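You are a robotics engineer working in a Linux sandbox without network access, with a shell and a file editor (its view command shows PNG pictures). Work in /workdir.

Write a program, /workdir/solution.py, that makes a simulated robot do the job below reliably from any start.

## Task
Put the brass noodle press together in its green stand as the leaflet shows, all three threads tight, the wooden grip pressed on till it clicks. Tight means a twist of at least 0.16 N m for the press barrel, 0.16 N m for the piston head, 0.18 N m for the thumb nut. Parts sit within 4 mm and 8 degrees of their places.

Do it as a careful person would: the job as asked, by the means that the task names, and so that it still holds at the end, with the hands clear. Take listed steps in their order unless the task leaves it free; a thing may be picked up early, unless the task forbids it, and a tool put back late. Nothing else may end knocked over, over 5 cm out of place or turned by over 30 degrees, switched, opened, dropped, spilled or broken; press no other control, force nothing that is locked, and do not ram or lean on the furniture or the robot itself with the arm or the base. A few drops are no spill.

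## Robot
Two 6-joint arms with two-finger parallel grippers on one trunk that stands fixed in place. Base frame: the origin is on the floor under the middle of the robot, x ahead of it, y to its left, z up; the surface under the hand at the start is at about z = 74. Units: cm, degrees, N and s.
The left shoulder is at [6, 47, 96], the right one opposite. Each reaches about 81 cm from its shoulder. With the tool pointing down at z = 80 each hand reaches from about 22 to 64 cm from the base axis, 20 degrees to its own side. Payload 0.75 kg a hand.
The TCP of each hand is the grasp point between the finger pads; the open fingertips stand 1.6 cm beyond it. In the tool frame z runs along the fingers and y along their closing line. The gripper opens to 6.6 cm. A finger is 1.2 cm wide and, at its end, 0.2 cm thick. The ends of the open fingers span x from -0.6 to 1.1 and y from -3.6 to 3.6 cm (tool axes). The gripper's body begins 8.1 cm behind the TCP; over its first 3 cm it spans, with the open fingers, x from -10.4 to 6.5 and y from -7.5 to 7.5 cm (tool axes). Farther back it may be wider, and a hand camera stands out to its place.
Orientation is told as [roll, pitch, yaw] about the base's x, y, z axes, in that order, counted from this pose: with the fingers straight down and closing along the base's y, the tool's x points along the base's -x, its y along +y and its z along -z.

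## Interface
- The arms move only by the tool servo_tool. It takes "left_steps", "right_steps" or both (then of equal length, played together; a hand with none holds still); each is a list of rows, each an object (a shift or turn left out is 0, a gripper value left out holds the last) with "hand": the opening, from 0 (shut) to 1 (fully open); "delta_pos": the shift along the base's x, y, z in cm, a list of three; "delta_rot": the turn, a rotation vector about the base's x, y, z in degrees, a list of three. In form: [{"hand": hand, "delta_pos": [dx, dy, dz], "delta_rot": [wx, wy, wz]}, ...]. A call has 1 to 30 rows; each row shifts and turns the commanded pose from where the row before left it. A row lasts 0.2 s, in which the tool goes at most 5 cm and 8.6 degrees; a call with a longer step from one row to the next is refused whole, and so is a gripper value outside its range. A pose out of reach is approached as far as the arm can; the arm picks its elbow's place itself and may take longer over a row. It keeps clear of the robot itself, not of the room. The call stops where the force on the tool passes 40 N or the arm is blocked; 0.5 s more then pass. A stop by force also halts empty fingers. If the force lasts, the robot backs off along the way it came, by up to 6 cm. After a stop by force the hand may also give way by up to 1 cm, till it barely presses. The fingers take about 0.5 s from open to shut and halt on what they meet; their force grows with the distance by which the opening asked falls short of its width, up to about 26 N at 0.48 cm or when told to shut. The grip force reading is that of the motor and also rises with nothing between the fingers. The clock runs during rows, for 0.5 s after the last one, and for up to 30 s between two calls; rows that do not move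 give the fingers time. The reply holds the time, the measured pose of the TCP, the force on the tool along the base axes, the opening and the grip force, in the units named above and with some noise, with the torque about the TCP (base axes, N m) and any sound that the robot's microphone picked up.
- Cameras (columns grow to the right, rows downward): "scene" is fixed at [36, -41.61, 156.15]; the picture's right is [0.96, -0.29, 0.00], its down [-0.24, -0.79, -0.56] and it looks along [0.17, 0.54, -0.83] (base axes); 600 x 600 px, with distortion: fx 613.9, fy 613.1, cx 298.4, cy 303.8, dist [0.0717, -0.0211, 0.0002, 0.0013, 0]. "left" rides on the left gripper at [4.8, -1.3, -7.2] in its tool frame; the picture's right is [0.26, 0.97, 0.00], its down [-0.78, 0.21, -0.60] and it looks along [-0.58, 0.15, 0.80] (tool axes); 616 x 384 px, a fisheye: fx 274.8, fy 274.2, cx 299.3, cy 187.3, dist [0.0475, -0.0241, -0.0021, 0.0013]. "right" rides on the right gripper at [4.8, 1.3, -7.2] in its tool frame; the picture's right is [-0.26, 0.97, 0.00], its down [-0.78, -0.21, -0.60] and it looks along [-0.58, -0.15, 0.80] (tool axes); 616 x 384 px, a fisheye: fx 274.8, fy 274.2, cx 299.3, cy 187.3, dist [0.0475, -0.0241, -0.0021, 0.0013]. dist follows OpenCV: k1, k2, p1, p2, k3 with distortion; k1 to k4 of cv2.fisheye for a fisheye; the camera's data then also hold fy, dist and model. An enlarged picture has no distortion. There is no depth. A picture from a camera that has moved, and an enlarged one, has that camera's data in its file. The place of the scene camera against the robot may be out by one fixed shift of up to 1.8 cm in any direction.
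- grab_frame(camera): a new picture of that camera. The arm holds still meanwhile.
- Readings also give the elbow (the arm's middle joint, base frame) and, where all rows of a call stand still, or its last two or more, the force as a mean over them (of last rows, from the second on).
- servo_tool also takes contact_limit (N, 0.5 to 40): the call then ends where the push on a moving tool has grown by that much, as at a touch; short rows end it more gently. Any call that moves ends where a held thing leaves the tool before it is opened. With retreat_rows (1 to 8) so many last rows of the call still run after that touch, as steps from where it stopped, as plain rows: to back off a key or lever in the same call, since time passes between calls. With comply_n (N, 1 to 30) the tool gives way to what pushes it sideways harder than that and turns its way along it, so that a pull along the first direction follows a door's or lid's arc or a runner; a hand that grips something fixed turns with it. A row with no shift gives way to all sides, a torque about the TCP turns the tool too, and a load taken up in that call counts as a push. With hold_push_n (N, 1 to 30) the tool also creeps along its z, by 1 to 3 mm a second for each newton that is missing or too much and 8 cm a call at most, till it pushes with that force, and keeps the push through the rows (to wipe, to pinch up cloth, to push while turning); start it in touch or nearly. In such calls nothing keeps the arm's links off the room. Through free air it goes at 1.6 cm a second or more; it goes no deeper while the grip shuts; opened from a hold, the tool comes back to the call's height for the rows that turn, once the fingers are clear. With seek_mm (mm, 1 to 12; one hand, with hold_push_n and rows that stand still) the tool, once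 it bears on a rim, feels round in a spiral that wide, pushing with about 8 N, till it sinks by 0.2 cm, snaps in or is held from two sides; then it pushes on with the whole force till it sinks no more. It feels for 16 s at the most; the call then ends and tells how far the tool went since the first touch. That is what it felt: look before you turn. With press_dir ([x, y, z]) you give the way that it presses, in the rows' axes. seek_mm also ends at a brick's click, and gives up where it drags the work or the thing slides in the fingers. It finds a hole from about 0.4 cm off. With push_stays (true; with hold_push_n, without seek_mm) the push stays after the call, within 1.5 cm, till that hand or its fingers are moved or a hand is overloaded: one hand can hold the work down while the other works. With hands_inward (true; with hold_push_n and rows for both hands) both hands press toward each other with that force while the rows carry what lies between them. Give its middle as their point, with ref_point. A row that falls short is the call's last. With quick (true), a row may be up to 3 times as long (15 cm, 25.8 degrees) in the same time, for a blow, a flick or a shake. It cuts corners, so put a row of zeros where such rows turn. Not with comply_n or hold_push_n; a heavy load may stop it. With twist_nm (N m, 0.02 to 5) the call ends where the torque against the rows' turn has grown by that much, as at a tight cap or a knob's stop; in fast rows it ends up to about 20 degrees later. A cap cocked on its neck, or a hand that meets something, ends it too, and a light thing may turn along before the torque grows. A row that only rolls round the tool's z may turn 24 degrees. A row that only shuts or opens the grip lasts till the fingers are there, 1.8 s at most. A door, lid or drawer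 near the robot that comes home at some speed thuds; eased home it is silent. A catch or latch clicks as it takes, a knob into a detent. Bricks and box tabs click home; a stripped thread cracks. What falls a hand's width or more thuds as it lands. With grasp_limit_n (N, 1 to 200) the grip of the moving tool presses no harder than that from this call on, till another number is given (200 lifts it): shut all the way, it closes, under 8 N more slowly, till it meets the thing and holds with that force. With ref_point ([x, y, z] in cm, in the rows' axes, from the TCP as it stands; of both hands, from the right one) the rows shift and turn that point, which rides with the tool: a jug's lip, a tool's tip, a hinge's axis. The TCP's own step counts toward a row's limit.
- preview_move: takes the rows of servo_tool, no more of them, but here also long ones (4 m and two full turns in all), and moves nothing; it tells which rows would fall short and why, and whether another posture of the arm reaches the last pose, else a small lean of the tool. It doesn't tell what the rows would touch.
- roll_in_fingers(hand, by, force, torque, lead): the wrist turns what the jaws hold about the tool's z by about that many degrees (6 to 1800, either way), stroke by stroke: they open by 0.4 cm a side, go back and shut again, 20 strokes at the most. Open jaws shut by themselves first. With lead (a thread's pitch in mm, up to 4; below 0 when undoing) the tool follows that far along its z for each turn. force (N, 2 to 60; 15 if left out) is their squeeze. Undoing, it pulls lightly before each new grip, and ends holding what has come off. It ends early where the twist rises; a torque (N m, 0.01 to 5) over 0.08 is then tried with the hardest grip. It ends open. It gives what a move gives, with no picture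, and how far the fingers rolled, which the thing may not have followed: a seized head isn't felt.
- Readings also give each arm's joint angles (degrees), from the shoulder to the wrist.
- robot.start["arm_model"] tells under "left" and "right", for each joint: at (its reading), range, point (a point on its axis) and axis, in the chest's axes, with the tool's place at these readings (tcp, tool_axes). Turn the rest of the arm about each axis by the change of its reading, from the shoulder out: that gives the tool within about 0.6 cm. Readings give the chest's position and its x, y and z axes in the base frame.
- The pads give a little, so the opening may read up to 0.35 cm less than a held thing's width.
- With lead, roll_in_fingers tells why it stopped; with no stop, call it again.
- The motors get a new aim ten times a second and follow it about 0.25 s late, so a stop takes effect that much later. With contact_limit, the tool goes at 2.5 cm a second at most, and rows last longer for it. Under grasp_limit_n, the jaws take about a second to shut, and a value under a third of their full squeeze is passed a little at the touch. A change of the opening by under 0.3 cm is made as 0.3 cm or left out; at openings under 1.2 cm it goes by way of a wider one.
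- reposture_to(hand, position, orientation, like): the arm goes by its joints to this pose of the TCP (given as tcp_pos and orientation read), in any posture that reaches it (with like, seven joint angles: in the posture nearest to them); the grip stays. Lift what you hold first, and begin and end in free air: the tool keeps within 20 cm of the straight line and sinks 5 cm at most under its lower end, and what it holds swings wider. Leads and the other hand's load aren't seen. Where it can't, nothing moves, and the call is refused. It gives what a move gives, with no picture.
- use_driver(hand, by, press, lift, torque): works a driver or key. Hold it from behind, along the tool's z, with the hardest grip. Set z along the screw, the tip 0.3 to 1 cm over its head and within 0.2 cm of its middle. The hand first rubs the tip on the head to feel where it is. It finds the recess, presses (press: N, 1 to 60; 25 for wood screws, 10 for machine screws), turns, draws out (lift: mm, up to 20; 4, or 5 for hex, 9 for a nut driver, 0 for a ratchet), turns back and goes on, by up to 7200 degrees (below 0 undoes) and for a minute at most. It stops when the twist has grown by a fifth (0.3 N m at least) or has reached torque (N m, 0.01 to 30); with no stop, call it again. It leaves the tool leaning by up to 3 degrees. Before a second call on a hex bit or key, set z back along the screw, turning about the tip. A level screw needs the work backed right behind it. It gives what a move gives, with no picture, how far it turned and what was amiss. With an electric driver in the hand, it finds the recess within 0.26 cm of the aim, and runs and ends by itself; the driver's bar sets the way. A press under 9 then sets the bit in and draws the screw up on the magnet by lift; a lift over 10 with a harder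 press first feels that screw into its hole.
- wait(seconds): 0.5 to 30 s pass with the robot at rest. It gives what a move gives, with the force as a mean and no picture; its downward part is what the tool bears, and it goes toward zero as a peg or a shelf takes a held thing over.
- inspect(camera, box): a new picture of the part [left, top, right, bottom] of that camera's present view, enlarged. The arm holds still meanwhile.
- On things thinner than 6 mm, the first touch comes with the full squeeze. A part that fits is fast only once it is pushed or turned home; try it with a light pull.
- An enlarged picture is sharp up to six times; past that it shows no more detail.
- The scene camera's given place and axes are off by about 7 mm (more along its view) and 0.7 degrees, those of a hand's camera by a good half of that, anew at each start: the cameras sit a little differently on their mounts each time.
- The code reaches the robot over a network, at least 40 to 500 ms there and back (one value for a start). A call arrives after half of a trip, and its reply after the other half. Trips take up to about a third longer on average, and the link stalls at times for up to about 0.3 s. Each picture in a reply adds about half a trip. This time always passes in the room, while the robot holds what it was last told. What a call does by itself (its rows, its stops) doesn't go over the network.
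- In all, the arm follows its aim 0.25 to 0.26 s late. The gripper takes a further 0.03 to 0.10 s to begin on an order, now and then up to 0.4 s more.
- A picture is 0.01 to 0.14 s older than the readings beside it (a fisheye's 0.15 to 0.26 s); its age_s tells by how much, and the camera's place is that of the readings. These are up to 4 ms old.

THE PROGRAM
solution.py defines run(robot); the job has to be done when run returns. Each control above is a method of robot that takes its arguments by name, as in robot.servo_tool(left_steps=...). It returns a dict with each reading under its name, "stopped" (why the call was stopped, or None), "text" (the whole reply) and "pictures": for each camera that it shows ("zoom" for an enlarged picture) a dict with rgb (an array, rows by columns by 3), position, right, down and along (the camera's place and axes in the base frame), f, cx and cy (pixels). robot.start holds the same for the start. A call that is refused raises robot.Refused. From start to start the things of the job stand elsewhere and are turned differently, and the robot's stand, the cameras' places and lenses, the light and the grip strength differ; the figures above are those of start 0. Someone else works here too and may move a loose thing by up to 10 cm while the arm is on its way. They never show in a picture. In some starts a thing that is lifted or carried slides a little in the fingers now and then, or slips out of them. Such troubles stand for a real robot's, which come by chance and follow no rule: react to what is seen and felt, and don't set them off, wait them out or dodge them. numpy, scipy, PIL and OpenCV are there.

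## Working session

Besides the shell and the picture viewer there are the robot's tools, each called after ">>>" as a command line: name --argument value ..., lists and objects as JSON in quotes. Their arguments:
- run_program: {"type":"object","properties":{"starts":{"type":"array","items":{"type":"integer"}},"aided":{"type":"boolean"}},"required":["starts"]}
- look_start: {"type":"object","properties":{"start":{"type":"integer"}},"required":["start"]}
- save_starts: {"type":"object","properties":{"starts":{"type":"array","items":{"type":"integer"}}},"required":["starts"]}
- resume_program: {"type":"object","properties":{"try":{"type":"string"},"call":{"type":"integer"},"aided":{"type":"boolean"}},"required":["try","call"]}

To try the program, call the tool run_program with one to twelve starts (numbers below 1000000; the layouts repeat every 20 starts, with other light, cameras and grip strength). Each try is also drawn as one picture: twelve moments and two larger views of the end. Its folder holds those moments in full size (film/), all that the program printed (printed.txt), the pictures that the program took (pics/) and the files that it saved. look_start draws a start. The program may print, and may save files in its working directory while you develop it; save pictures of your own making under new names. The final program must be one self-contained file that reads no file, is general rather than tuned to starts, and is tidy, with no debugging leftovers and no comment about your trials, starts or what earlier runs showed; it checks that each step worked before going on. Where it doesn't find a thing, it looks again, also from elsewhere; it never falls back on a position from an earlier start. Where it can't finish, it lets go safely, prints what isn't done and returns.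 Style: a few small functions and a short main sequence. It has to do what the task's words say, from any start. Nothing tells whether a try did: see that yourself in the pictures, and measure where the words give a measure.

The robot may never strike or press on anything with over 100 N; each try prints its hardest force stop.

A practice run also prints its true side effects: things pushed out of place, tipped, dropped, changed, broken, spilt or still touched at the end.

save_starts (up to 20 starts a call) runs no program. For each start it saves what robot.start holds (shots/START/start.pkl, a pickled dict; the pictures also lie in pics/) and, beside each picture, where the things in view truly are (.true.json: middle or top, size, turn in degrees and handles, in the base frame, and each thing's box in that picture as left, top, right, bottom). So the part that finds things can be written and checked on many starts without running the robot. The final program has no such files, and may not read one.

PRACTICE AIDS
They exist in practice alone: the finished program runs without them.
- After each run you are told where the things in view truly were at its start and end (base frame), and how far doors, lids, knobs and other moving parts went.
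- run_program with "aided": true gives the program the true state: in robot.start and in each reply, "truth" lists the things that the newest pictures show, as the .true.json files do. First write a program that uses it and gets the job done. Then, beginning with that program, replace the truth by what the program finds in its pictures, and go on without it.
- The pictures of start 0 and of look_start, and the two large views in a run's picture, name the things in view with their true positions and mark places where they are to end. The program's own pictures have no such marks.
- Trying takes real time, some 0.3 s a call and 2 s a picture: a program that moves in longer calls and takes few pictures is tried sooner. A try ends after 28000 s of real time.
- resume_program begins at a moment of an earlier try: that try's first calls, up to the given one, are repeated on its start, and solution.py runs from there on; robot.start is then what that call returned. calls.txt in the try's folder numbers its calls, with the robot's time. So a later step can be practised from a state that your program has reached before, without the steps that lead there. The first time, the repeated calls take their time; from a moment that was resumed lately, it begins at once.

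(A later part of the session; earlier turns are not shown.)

View /tmp/m1.png

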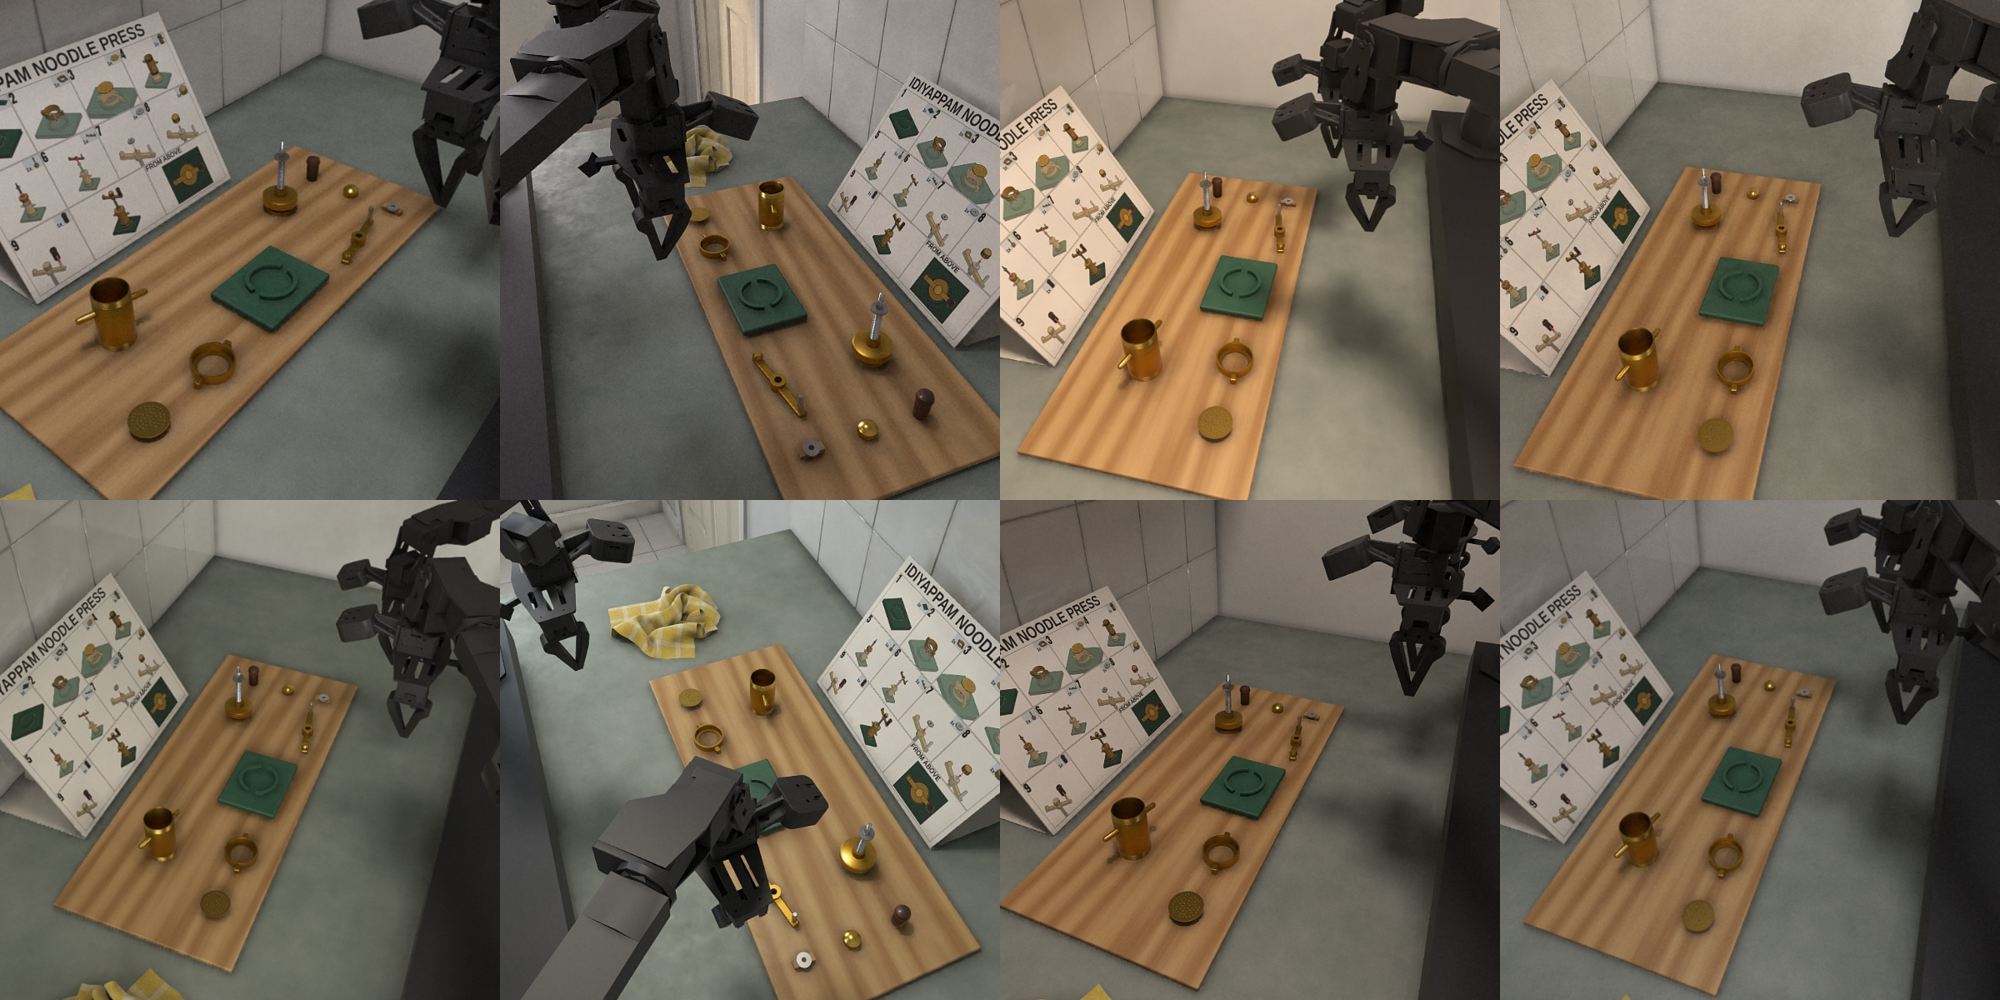

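```bash
cd /workdir; cat > solution.py <<'EOF'
import numpy as np, json
def run(robot):
    s=robot.start
    for t in s['truth']:
        print(t)
    # leaflet
    for box in ([0,30,290,320],[0,100,110,210],[60,120,150,210],[110,80,200,170],[160,50,250,140],[10,200,110,300],[80,180,170,270],[130,160,220,250],[180,130,270,220],[30,270,130,370],[110,220,210,320],[180,180,280,280]):
        r=robot.inspect(camera='scene',box=box)
        print({k:(v if k!='rgb' else v.shape) for k,v in r['pictures']['zoom'].items()})
    for t in s['truth']:
        if 'box' in t and 'size' in t and t['name']!='press board':
            b=t['box']; c=[(b[0]+b[2])/2,(b[1]+b[3])/2]; h=max(max(b[2]-b[0],b[3]-b[1])/2+8,30)
            print(t['name'])
            robot.inspect(camera='scene',box=[c[0]-h,c[1]-h,c[0]+h,c[1]+h])
    print(r['text'])
    print(dir(robot))
EOF
```

```text
(no output)
```

>>> run_program --starts '[8]' --aided true

```text
start 8: the program ran to its end; ended at 2 s after 12 calls; force stops 0; side effects: none; picture: runs/002_start8/film.png
truly, at the start (base frame, cm): lugged ring middle [48.1, 20.0, 75.6], turned -80.0 degrees; noodle disc middle [48.1, 31.0, 76.0], turned -90.0 degrees; press crank middle [47.1, -13.2, 76.7], turned -78.0 degrees; steel washer middle [47.1, -24.0, 75.8], turned -90.0 degrees; press barrel middle [61.1, 24.0, 79.1], turned -105.0 degrees; piston head middle [62.1, -13.0, 81.3], turned -90.0 degrees; thumb nut middle [55.1, -24.0, 75.8], turned -90.0 degrees; crank grip middle [63.1, -24.0, 77.1], turned -90.0 degrees; press stand middle [51.1, 4.0, 75.9], turned -90.0 degrees; press board middle [57.1, 4.0, 74.9], turned -90.0 degrees
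truly, at the end (base frame, cm): lugged ring middle [48.1, 20.0, 75.6], turned -80.0 degrees; noodle disc middle [48.1, 31.0, 76.0], turned -90.0 degrees; press crank middle [47.1, -13.2, 76.7], turned -78.0 degrees; steel washer middle [47.1, -24.0, 75.8], turned -90.0 degrees; press barrel middle [61.1, 24.0, 79.1], turned -105.0 degrees; piston head middle [62.1, -13.0, 81.3], turned -90.0 degrees; thumb nut middle [55.1, -24.0, 75.8], turned -90.0 degrees; crank grip middle [63.1, -24.0, 77.1], turned -90.0 degrees; press stand middle [51.1, 4.0, 75.9], turned -90.0 degrees; press board middle [57.1, 4.0, 74.9], turned -90.0 degrees
7773, -0.6291,  0.    ]), 'down': array([-0.3973,  0.4908, -0.7754]), 'along': array([ 0.4878, -0.6027, -0.6315]), 'f': 5147.1, 'cx': 922.6, 'cy': 1691.5, 'age_s': 0.058, 'rgb': (600, 600, 3)}
{'position': array([ 12.69,  58.49, 137.25]), 'right': array([-0.7773, -0.6291,  0.    ]), 'down': array([-0.3973,  0.4908, -0.7754]), 'along': array([ 0.4878, -0.6027, -0.6315]), 'f': 4626.1, 'cx': 1725.5, 'cy': 622.7, 'age_s': 0.064, 'rgb': (600, 600, 3)}
{'position': array([ 12.69,  58.49, 137.25]), 'right': array([-0.7773, -0.6291,  0.    ]), 'down': array([-0.3973,  0.4908, -0.7754]), 'along': array([ 0.4878, -0.6027, -0.6315]), 'f': 5128.6, 'cx': 1452.5, 'cy': 824.5, 'age_s': 0.07, 'rgb': (600, 600, 3)}
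{'position': array([ 12.69,  58.49, 137.25]), 'right': array([-0.7773, -0.6291,  0.    ]), 'down': array([-0.3973,  0.4908, -0.7754]), 'along': array([ 0.4878, -0.6027, -0.6315]), 'f': 5133.2, 'cx': 1122.0, 'cy': 958.9, 'age_s': 0.076, 'rgb': (600, 600, 3)}
{'position': array([ 12.69,  58.49, 137.25]), 'right': array([-0.7773, -0.6291,  0.    ]), 'down': array([-0.3973,  0.4908, -0.7754]), 'along': array([ 0.4878, -0.6027, -0.6315]), 'f': 5133.2, 'cx': 789.2, 'cy': 1159.0, 'age_s': 0.093, 'rgb': (600, 600, 3)}
{'position': array([ 12.69,  58.49, 137.25]), 'right': array([-0.7773, -0.6291,  0.    ]), 'down': array([-0.3973,  0.4908, -0.7754]), 'along': array([ 0.4878, -0.6027, -0.6315]), 'f': 4618.6, 'cx': 1605.1, 'cy': 202.6, 'age_s': 0.042, 'rgb': (600, 600, 3)}
{'position': array([ 12.69,  58.49, 137.25]), 'right': array([-0.7773, -0.6291,  0.    ]), 'down': array([-0.3973,  0.4908, -0.7754]), 'along': array([ 0.4878, -0.6027, -0.6315]), 'f': 4611.2, 'cx': 1128.2, 'cy': 502.6, 'age_s': 0.058, 'rgb': (600, 600, 3)}
{'position': array([ 12.69,  58.49, 137.25]), 'right': array([-0.7773, -0.6291,  0.    ]), 'down': array([-0.3973,  0.4908, -0.7754]), 'along': array([ 0.4878, -0.6027, -0.6315]), 'f': 4614.9, 'cx': 710.2, 'cy': 742.9, 'age_s': 0.064, 'rgb': (600, 600, 3)}
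6.01 times; it has an f, cx and cy of its own
['Refused', '__class__', '__delattr__', '__dict__', '__dir__', '__doc__', '__eq__', '__firstlineno__', '__format__', '__ge__', '__getattr__', '__getattribute__', '__getstate__', '__gt__', '__hash__', '__init__', '__init_subclass__', '__le__', '__lt__', '__module__', '__ne__', '__new__', '__reduce__', '__reduce_ex__', '__repr__', '__setattr__', '__sizeof__', '__static_attributes__', '__str__', '__subclasshook__', '__weakref__', '_answer', '_n', 'start']
```

```bash
cd /workdir; ls runs runs/002_start8 runs/002_start8/pics; head -c 3000 runs/002_start8/printed.txt; cat runs/002_start8/calls.txt; python3 -c "
from PIL import Image
import glob
fs=sorted(glob.glob('runs/002_start8/pics/*zoom*.png'))
im=Image.new('RGB',(1800,1200))
for j,f in enumerate(fs[:6]): im.paste(Image.open(f),((j%3)*600,(j//3)*600))
im.save('/tmp/m0.png')
im=Image.new('RGB',(1800,1200))
for j,f in enumerate(fs[6:12]): im.paste(Image.open(f),((j%3)*600,(j//3)*600))
im.save('/tmp/m1.png')
"
```

```text
runs:
002_start8

runs/002_start8:
calls.txt
film
film.png
pics
printed.txt
solution.py

runs/002_start8/pics:
000_left.json
000_left.png
000_right.json
000_right.png
000_scene.json
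000_scene.png
001_zoom.json
001_zoom.png
002_zoom.json
002_zoom.png
003_zoom.json
003_zoom.png
004_zoom.json
004_zoom.png
005_zoom.json
005_zoom.png
006_zoom.json
006_zoom.png
007_zoom.json
007_zoom.png
008_zoom.json
008_zoom.png
009_zoom.json
009_zoom.png
010_zoom.json
010_zoom.png
011_zoom.json
011_zoom.png
012_zoom.json
012_zoom.png
{'name': 'lugged ring', 'centre': [48.1, 20.0, 75.6], 'size': [8.0, 5.8, 1.5], 'yaw': -80.0, 'tilt': 0, 'foot_top_z': [74.9, 76.4]}
{'name': 'noodle disc', 'centre': [48.1, 31.0, 76.0], 'size': [4.8, 4.8, 0.2], 'yaw': -90.0, 'tilt': 0, 'foot_top_z': [75.9, 76.1]}
{'name': 'press crank', 'centre': [47.1, -13.2, 76.7], 'size': [12.0, 2.3, 3.7], 'yaw': -78.0, 'tilt': 0, 'foot_top_z': [74.9, 78.6]}
{'name': 'steel washer', 'centre': [47.1, -24.0, 75.8], 'size': [2.2, 2.2, 0.3], 'yaw': -90.0, 'tilt': 0, 'foot_top_z': [75.7, 76.0]}
{'name': 'press barrel', 'centre': [61.1, 24.0, 79.1], 'size': [9.8, 5.0, 8.5], 'yaw': -105.0, 'tilt': 0, 'foot_top_z': [74.9, 83.4]}
{'name': 'piston head', 'centre': [62.1, -13.0, 81.3], 'size': [5.8, 5.8, 12.9], 'yaw': -90.0, 'tilt': 0, 'foot_top_z': [74.9, 87.8]}
{'name': 'thumb nut', 'centre': [55.1, -24.0, 75.8], 'size': [2.6, 2.5, 1.8], 'yaw': -90.0, 'tilt': 0, 'foot_top_z': [74.9, 76.7]}
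{'name': 'crank grip', 'centre': [63.1, -24.0, 77.1], 'size': [2.5, 2.4, 4.5], 'yaw': -90.0, 'tilt': 0, 'foot_top_z': [74.9, 79.4]}
{'name': 'press stand', 'centre': [51.1, 4.0, 75.9], 'size': [14.0, 11.0, 2.1], 'yaw': -90.0, 'tilt': 0, 'foot_top_z': [74.9, 77.0]}
{'name': 'press board', 'centre': [57.1, 4.0, 74.9], 'size': [72.0, 31.0, 1.9], 'yaw': -90.0, 'tilt': 0, 'foot_top_z': [74.0, 75.9]}
{'position': array([ 12.69,  58.49, 137.25]), 'right': array([-0.7773, -0.6291,  0.    ]), 'down': array([-0.3973,  0.4908, -0.7754]), 'along': array([ 0.4878, -0.6027, -0.6315]), 'f': 1600.4, 'cx': 616.7, 'cy': 566.1, 'age_s': 0.05, 'rgb': (600, 600, 3)}
{'position': array([ 12.69,  58.49, 137.25]), 'right': array([-0.7773, -0.6291,  0.    ]), 'down': array([-0.3973,  0.4908, -0.7754]), 'along': array([ 0.4878, -0.6027, -0.6315]), 'f': 4213.3, 'cx': 1622.7, 'cy': 1110.1, 'age_s': 0.076, 'rgb': (600, 600, 3)}
{'position': array([ 12.69,  58.49, 137.25]), 'right': array([-0.7773, -0.6291,  0.    ]), 'down': array([-0.3973,  0.4908, -0.7754]), 'along': array([ 0.4878, -0.6027, -0.6315]), 'f': 5142.4, 'cx': 1586.3, 'cy': 1224.2, 'age_s': 0.092, 'rgb': (600, 600, 3)}
{'position': array([ 12.69,  58.49, 137.25]), 'right': array([-0.7773, -0.6291,  0.    ]), 'down': array([-0.3973,  0.4908, -0.7754]), 'along': array([ 0.4878, -0.6027, -0.6315]), 'f': 5147.1, 'cx': 1255.6, 'cy': 1491.8, 'age_s': 0.041, 'rgb': (600, 600, 3)}
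{'position': array([ 12.69,  58.49, 137.25]), 'right': array([-0.7773, -0.6291,  0.    ]), 'down': array([-0.3973,  0.4908, -0.7754]), 'along': array([ 0.4878, -0.6027, -0.6315]), 'f': 5147.1, 'cx': 922.6, 'cy': 1691.5, 'age_s': 0.058, 'rgb': (600, 600, 3)}
{'position': array([ 12.69,  58.49, 137.25]), 'right': array([-0.7773, -0.6291,  0.    ]), 'down': array([-0.3973,  0.4908, -0.7754]), 'along': array([ 0.4878, -0.6027, -0.6315]), 'f': 4626.1, 'cx': 1725.5, 'cy': 622.7, 'age_s': 0.064, 'rgb': (600, 600, 3)}
{'position': array([ 12.69,  58.49, 137.25]), 'right': array([-0.7773, -0.6291,  0.    ]), 'down': array([-0.3973,  0.49081 0.1 s inspect
2 0.3 s inspect
3 0.4 s inspect
4 0.6 s inspect
5 0.7 s inspect
6 0.8 s inspect
7 1.0 s inspect
8 1.1 s inspect
9 1.3 s inspect
10 1.4 s inspect
11 1.6 s inspect
12 1.7 s inspect
```

View /tmp/m0.png

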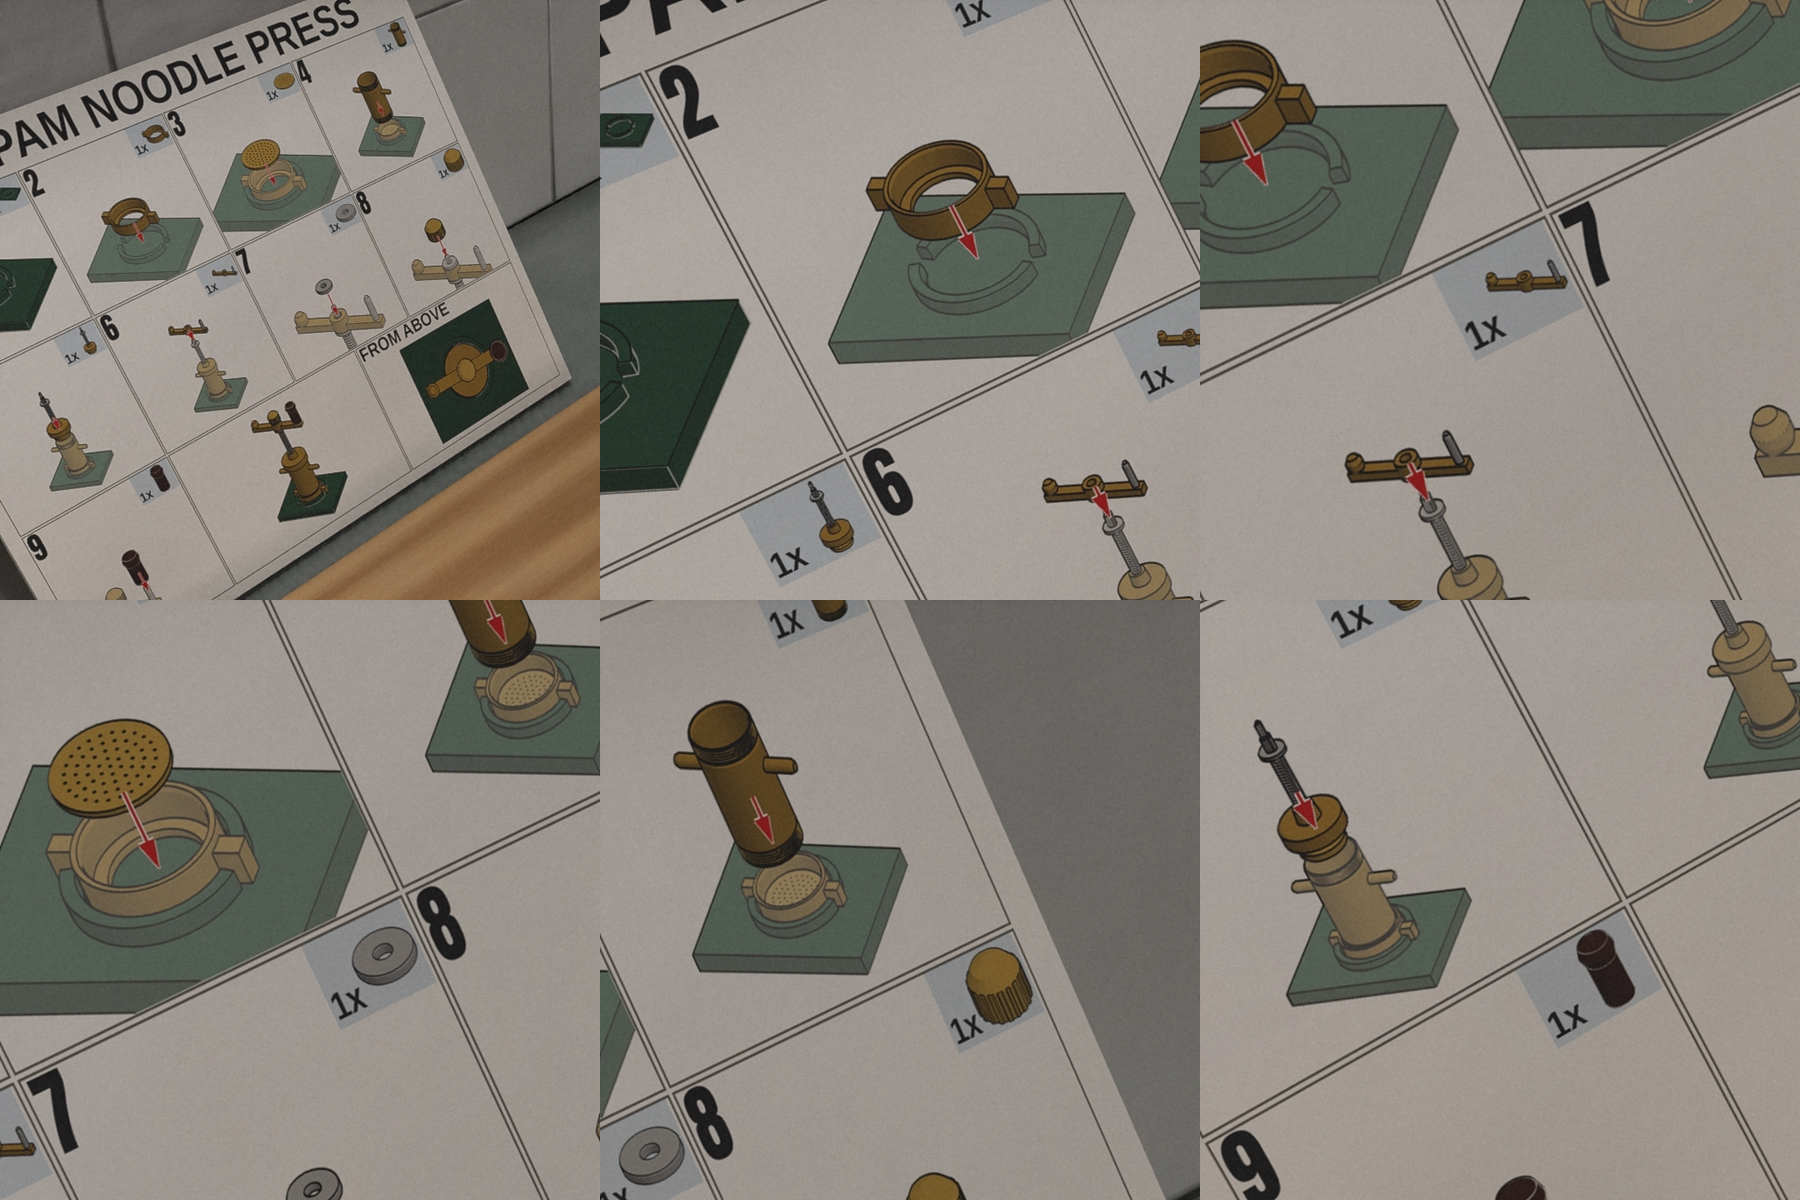

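View /tmp/m1.png

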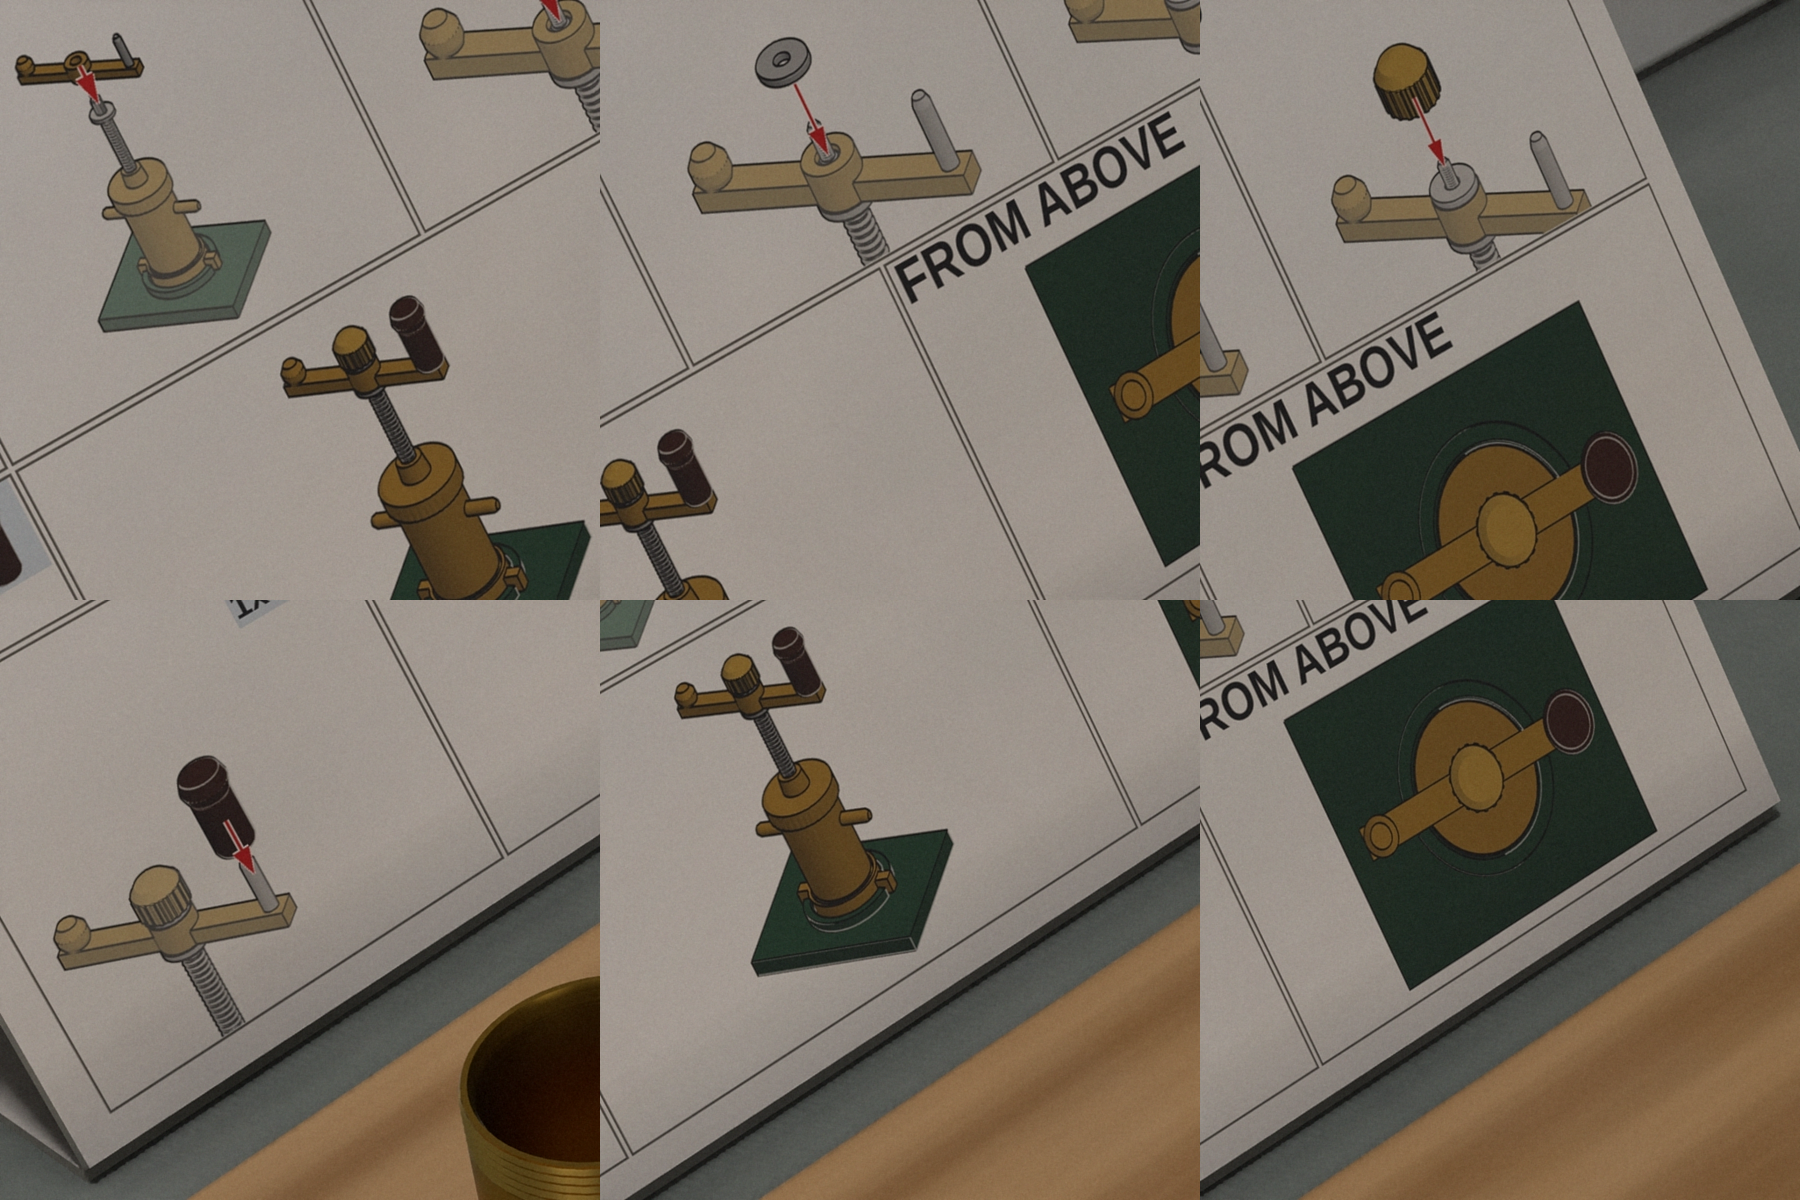

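```bash
cd /workdir; cat > solution.py <<'EOF'
import numpy as np, json, cv2
def proj(p,X):
    d=np.array(X)-p['position']; v=np.array([d@p['right'],d@p['down'],d@p['along']])
    K=np.array([[p['f'],0,p['cx']],[0,p['fy'],p['cy']],[0,0,1]])
    return cv2.projectPoints(v[None],np.zeros(3),np.zeros(3),K,p['dist'])[0].ravel(), v[2]
def run(robot):
    s=robot.start
    p=s['pictures']['scene']
    for t in s['truth']:
        if 'size' in t and t['name']!='press board':
            c,z=proj(p,t['centre']); h=max(max(t['size'])*0.5*p['f']/z+10,30)
            print(t['name'])
            r=robot.inspect(camera='scene',box=[c[0]-h,c[1]-h,c[0]+h,c[1]+h])
            print(r['text'])
EOF
```

```text
(no output)
```

>>> run_program --starts '[8,9]' --aided true

```text
start 8: the program ran to its end; ended at 1 s after 9 calls; force stops 0; side effects: none; picture: runs/003_start8/film.png
truly, at the start (base frame, cm): lugged ring middle [48.1, 20.0, 75.6], turned -80.0 degrees; noodle disc middle [48.1, 31.0, 76.0], turned -90.0 degrees; press crank middle [47.1, -13.2, 76.7], turned -78.0 degrees; steel washer middle [47.1, -24.0, 75.8], turned -90.0 degrees; press barrel middle [61.1, 24.0, 79.1], turned -105.0 degrees; piston head middle [62.1, -13.0, 81.3], turned -90.0 degrees; thumb nut middle [55.1, -24.0, 75.8], turned -90.0 degrees; crank grip middle [63.1, -24.0, 77.1], turned -90.0 degrees; press stand middle [51.1, 4.0, 75.9], turned -90.0 degrees; press board middle [57.1, 4.0, 74.9], turned -90.0 degrees
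truly, at the end (base frame, cm): lugged ring middle [48.1, 20.0, 75.6], turned -80.0 degrees; noodle disc middle [48.1, 31.0, 76.0], turned -90.0 degrees; press crank middle [47.1, -13.2, 76.7], turned -78.0 degrees; steel washer middle [47.1, -24.0, 75.8], turned -90.0 degrees; press barrel middle [61.1, 24.0, 79.1], turned -105.0 degrees; piston head middle [62.1, -13.0, 81.3], turned -90.0 degrees; thumb nut middle [55.1, -24.0, 75.8], turned -90.0 degrees; crank grip middle [63.1, -24.0, 77.1], turned -90.0 degrees; press stand middle [51.1, 4.0, 75.9], turned -90.0 degrees; press board middle [57.1, 4.0, 74.9], turned -90.0 degrees
lugged ring
6.17 times; it has an f, cx and cy of its own
noodle disc
8.51 times; it has an f, cx and cy of its own
press crank
5.27 times; it has an f, cx and cy of its own
steel washer
10.02 times; it has an f, cx and cy of its own
press barrel
5.32 times; it has an f, cx and cy of its own
piston head
5.14 times; it has an f, cx and cy of its own
thumb nut
10.01 times; it has an f, cx and cy of its own
crank grip
10.02 times; it has an f, cx and cy of its own
press stand
4.31 times; it has an f, cx and cy of its own

start 9: the program ran to its end; ended at 4 s after 9 calls; force stops 0; side effects: none; picture: runs/003_start9/film.png
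truly, at the start (base frame, cm): lugged ring middle [48.1, 20.0, 75.6], turned -80.0 degrees; noodle disc middle [48.1, 31.0, 76.0], turned -90.0 degrees; press crank middle [47.1, -13.2, 76.7], turned -78.0 degrees; steel washer middle [47.1, -24.0, 75.8], turned -90.0 degrees; press barrel middle [61.1, 24.0, 79.1], turned -105.0 degrees; piston head middle [62.1, -13.0, 81.3], turned -90.0 degrees; thumb nut middle [55.1, -24.0, 75.8], turned -90.0 degrees; crank grip middle [63.1, -24.0, 77.1], turned -90.0 degrees; press stand middle [51.1, 4.0, 75.9], turned -90.0 degrees; press board middle [57.1, 4.0, 74.9], turned -90.0 degrees
truly, at the end (base frame, cm): lugged ring middle [48.1, 20.0, 75.6], turned -80.0 degrees; noodle disc middle [48.1, 31.0, 76.0], turned -90.0 degrees; press crank middle [47.1, -13.2, 76.7], turned -78.0 degrees; steel washer middle [47.1, -24.0, 75.8], turned -90.0 degrees; press barrel middle [61.1, 24.0, 79.1], turned -105.0 degrees; piston head middle [62.1, -13.0, 81.3], turned -90.0 degrees; thumb nut middle [55.1, -24.0, 75.8], turned -90.0 degrees; crank grip middle [63.1, -24.0, 77.1], turned -90.0 degrees; press stand middle [51.1, 4.0, 75.9], turned -90.0 degrees; press board middle [57.1, 4.0, 74.9], turned -90.0 degrees
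lugged ring
8.44 times; it has an f, cx and cy of its own
noodle disc
10.00 times; it has an f, cx and cy of its own
press crank
4.94 times; it has an f, cx and cy of its own
steel washer
10.07 times; it has an f, cx and cy of its own
press barrel
7.50 times; it has an f, cx and cy of its own
piston head
4.71 times; it has an f, cx and cy of its own
thumb nut
10.08 times; it has an f, cx and cy of its own
crank grip
10.04 times; it has an f, cx and cy of its own
press stand
4.99 times; it has an f, cx and cy of its own
```

```bash
cd /workdir; mkdir -p tools; cat > tools/mont.py <<'EOF'
import sys,glob
from PIL import Image, ImageDraw
def mont(fs,out,cols=3,size=600):
    rows=(len(fs)+cols-1)//cols
    ims=[Image.open(f).convert('RGB') for f in fs]
    h=max(int(i.height*size/i.width) for i in ims)
    h=min(h,size)
    im=Image.new('RGB',(cols*size,rows*h))
    for j,(f,i) in enumerate(zip(fs,ims)):
        s=min(size/i.width,h/i.height)
        i=i.resize((int(i.width*s),int(i.height*s)),Image.LANCZOS)
        ImageDraw.Draw(i).text((4,4),'/'.join(f.split('/')[-3:]),fill=(255,255,0))
        im.paste(i,((j%cols)*size,(j//cols)*h))
    im.save(out)
if __name__=='__main__':
    mont(sys.argv[4:],sys.argv[1],int(sys.argv[2]),int(sys.argv[3]))
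EOF
ls runs; python3 tools/mont.py /tmp/m0.png 3 600 runs/003*/pics/*zoom.png;  python3 tools/mont.py /tmp/m1.png 3 600 runs/004*/pics/*zoom.png
```

```text
002_start8
003_start8
003_start9Traceback (most recent call last):
  File "/workdir/tools/mont.py", line 16, in <module>
    mont(sys.argv[4:],sys.argv[1],int(sys.argv[2]),int(sys.argv[3]))
    ~~~~^^^^^^^^^^^^^^^^^^^^^^^^^^^^^^^^^^^^^^^^^^^^^^^^^^^^^^^^^^^^
  File "/workdir/tools/mont.py", line 5, in mont
    ims=[Image.open(f).convert('RGB') for f in fs]
         ~~~~~~~~~~^^^
    fp = builtins.open(filename, "rb")
FileNotFoundError: [Errno 2] No such file or directory: 'runs/004*/pics/*zoom.png'
```

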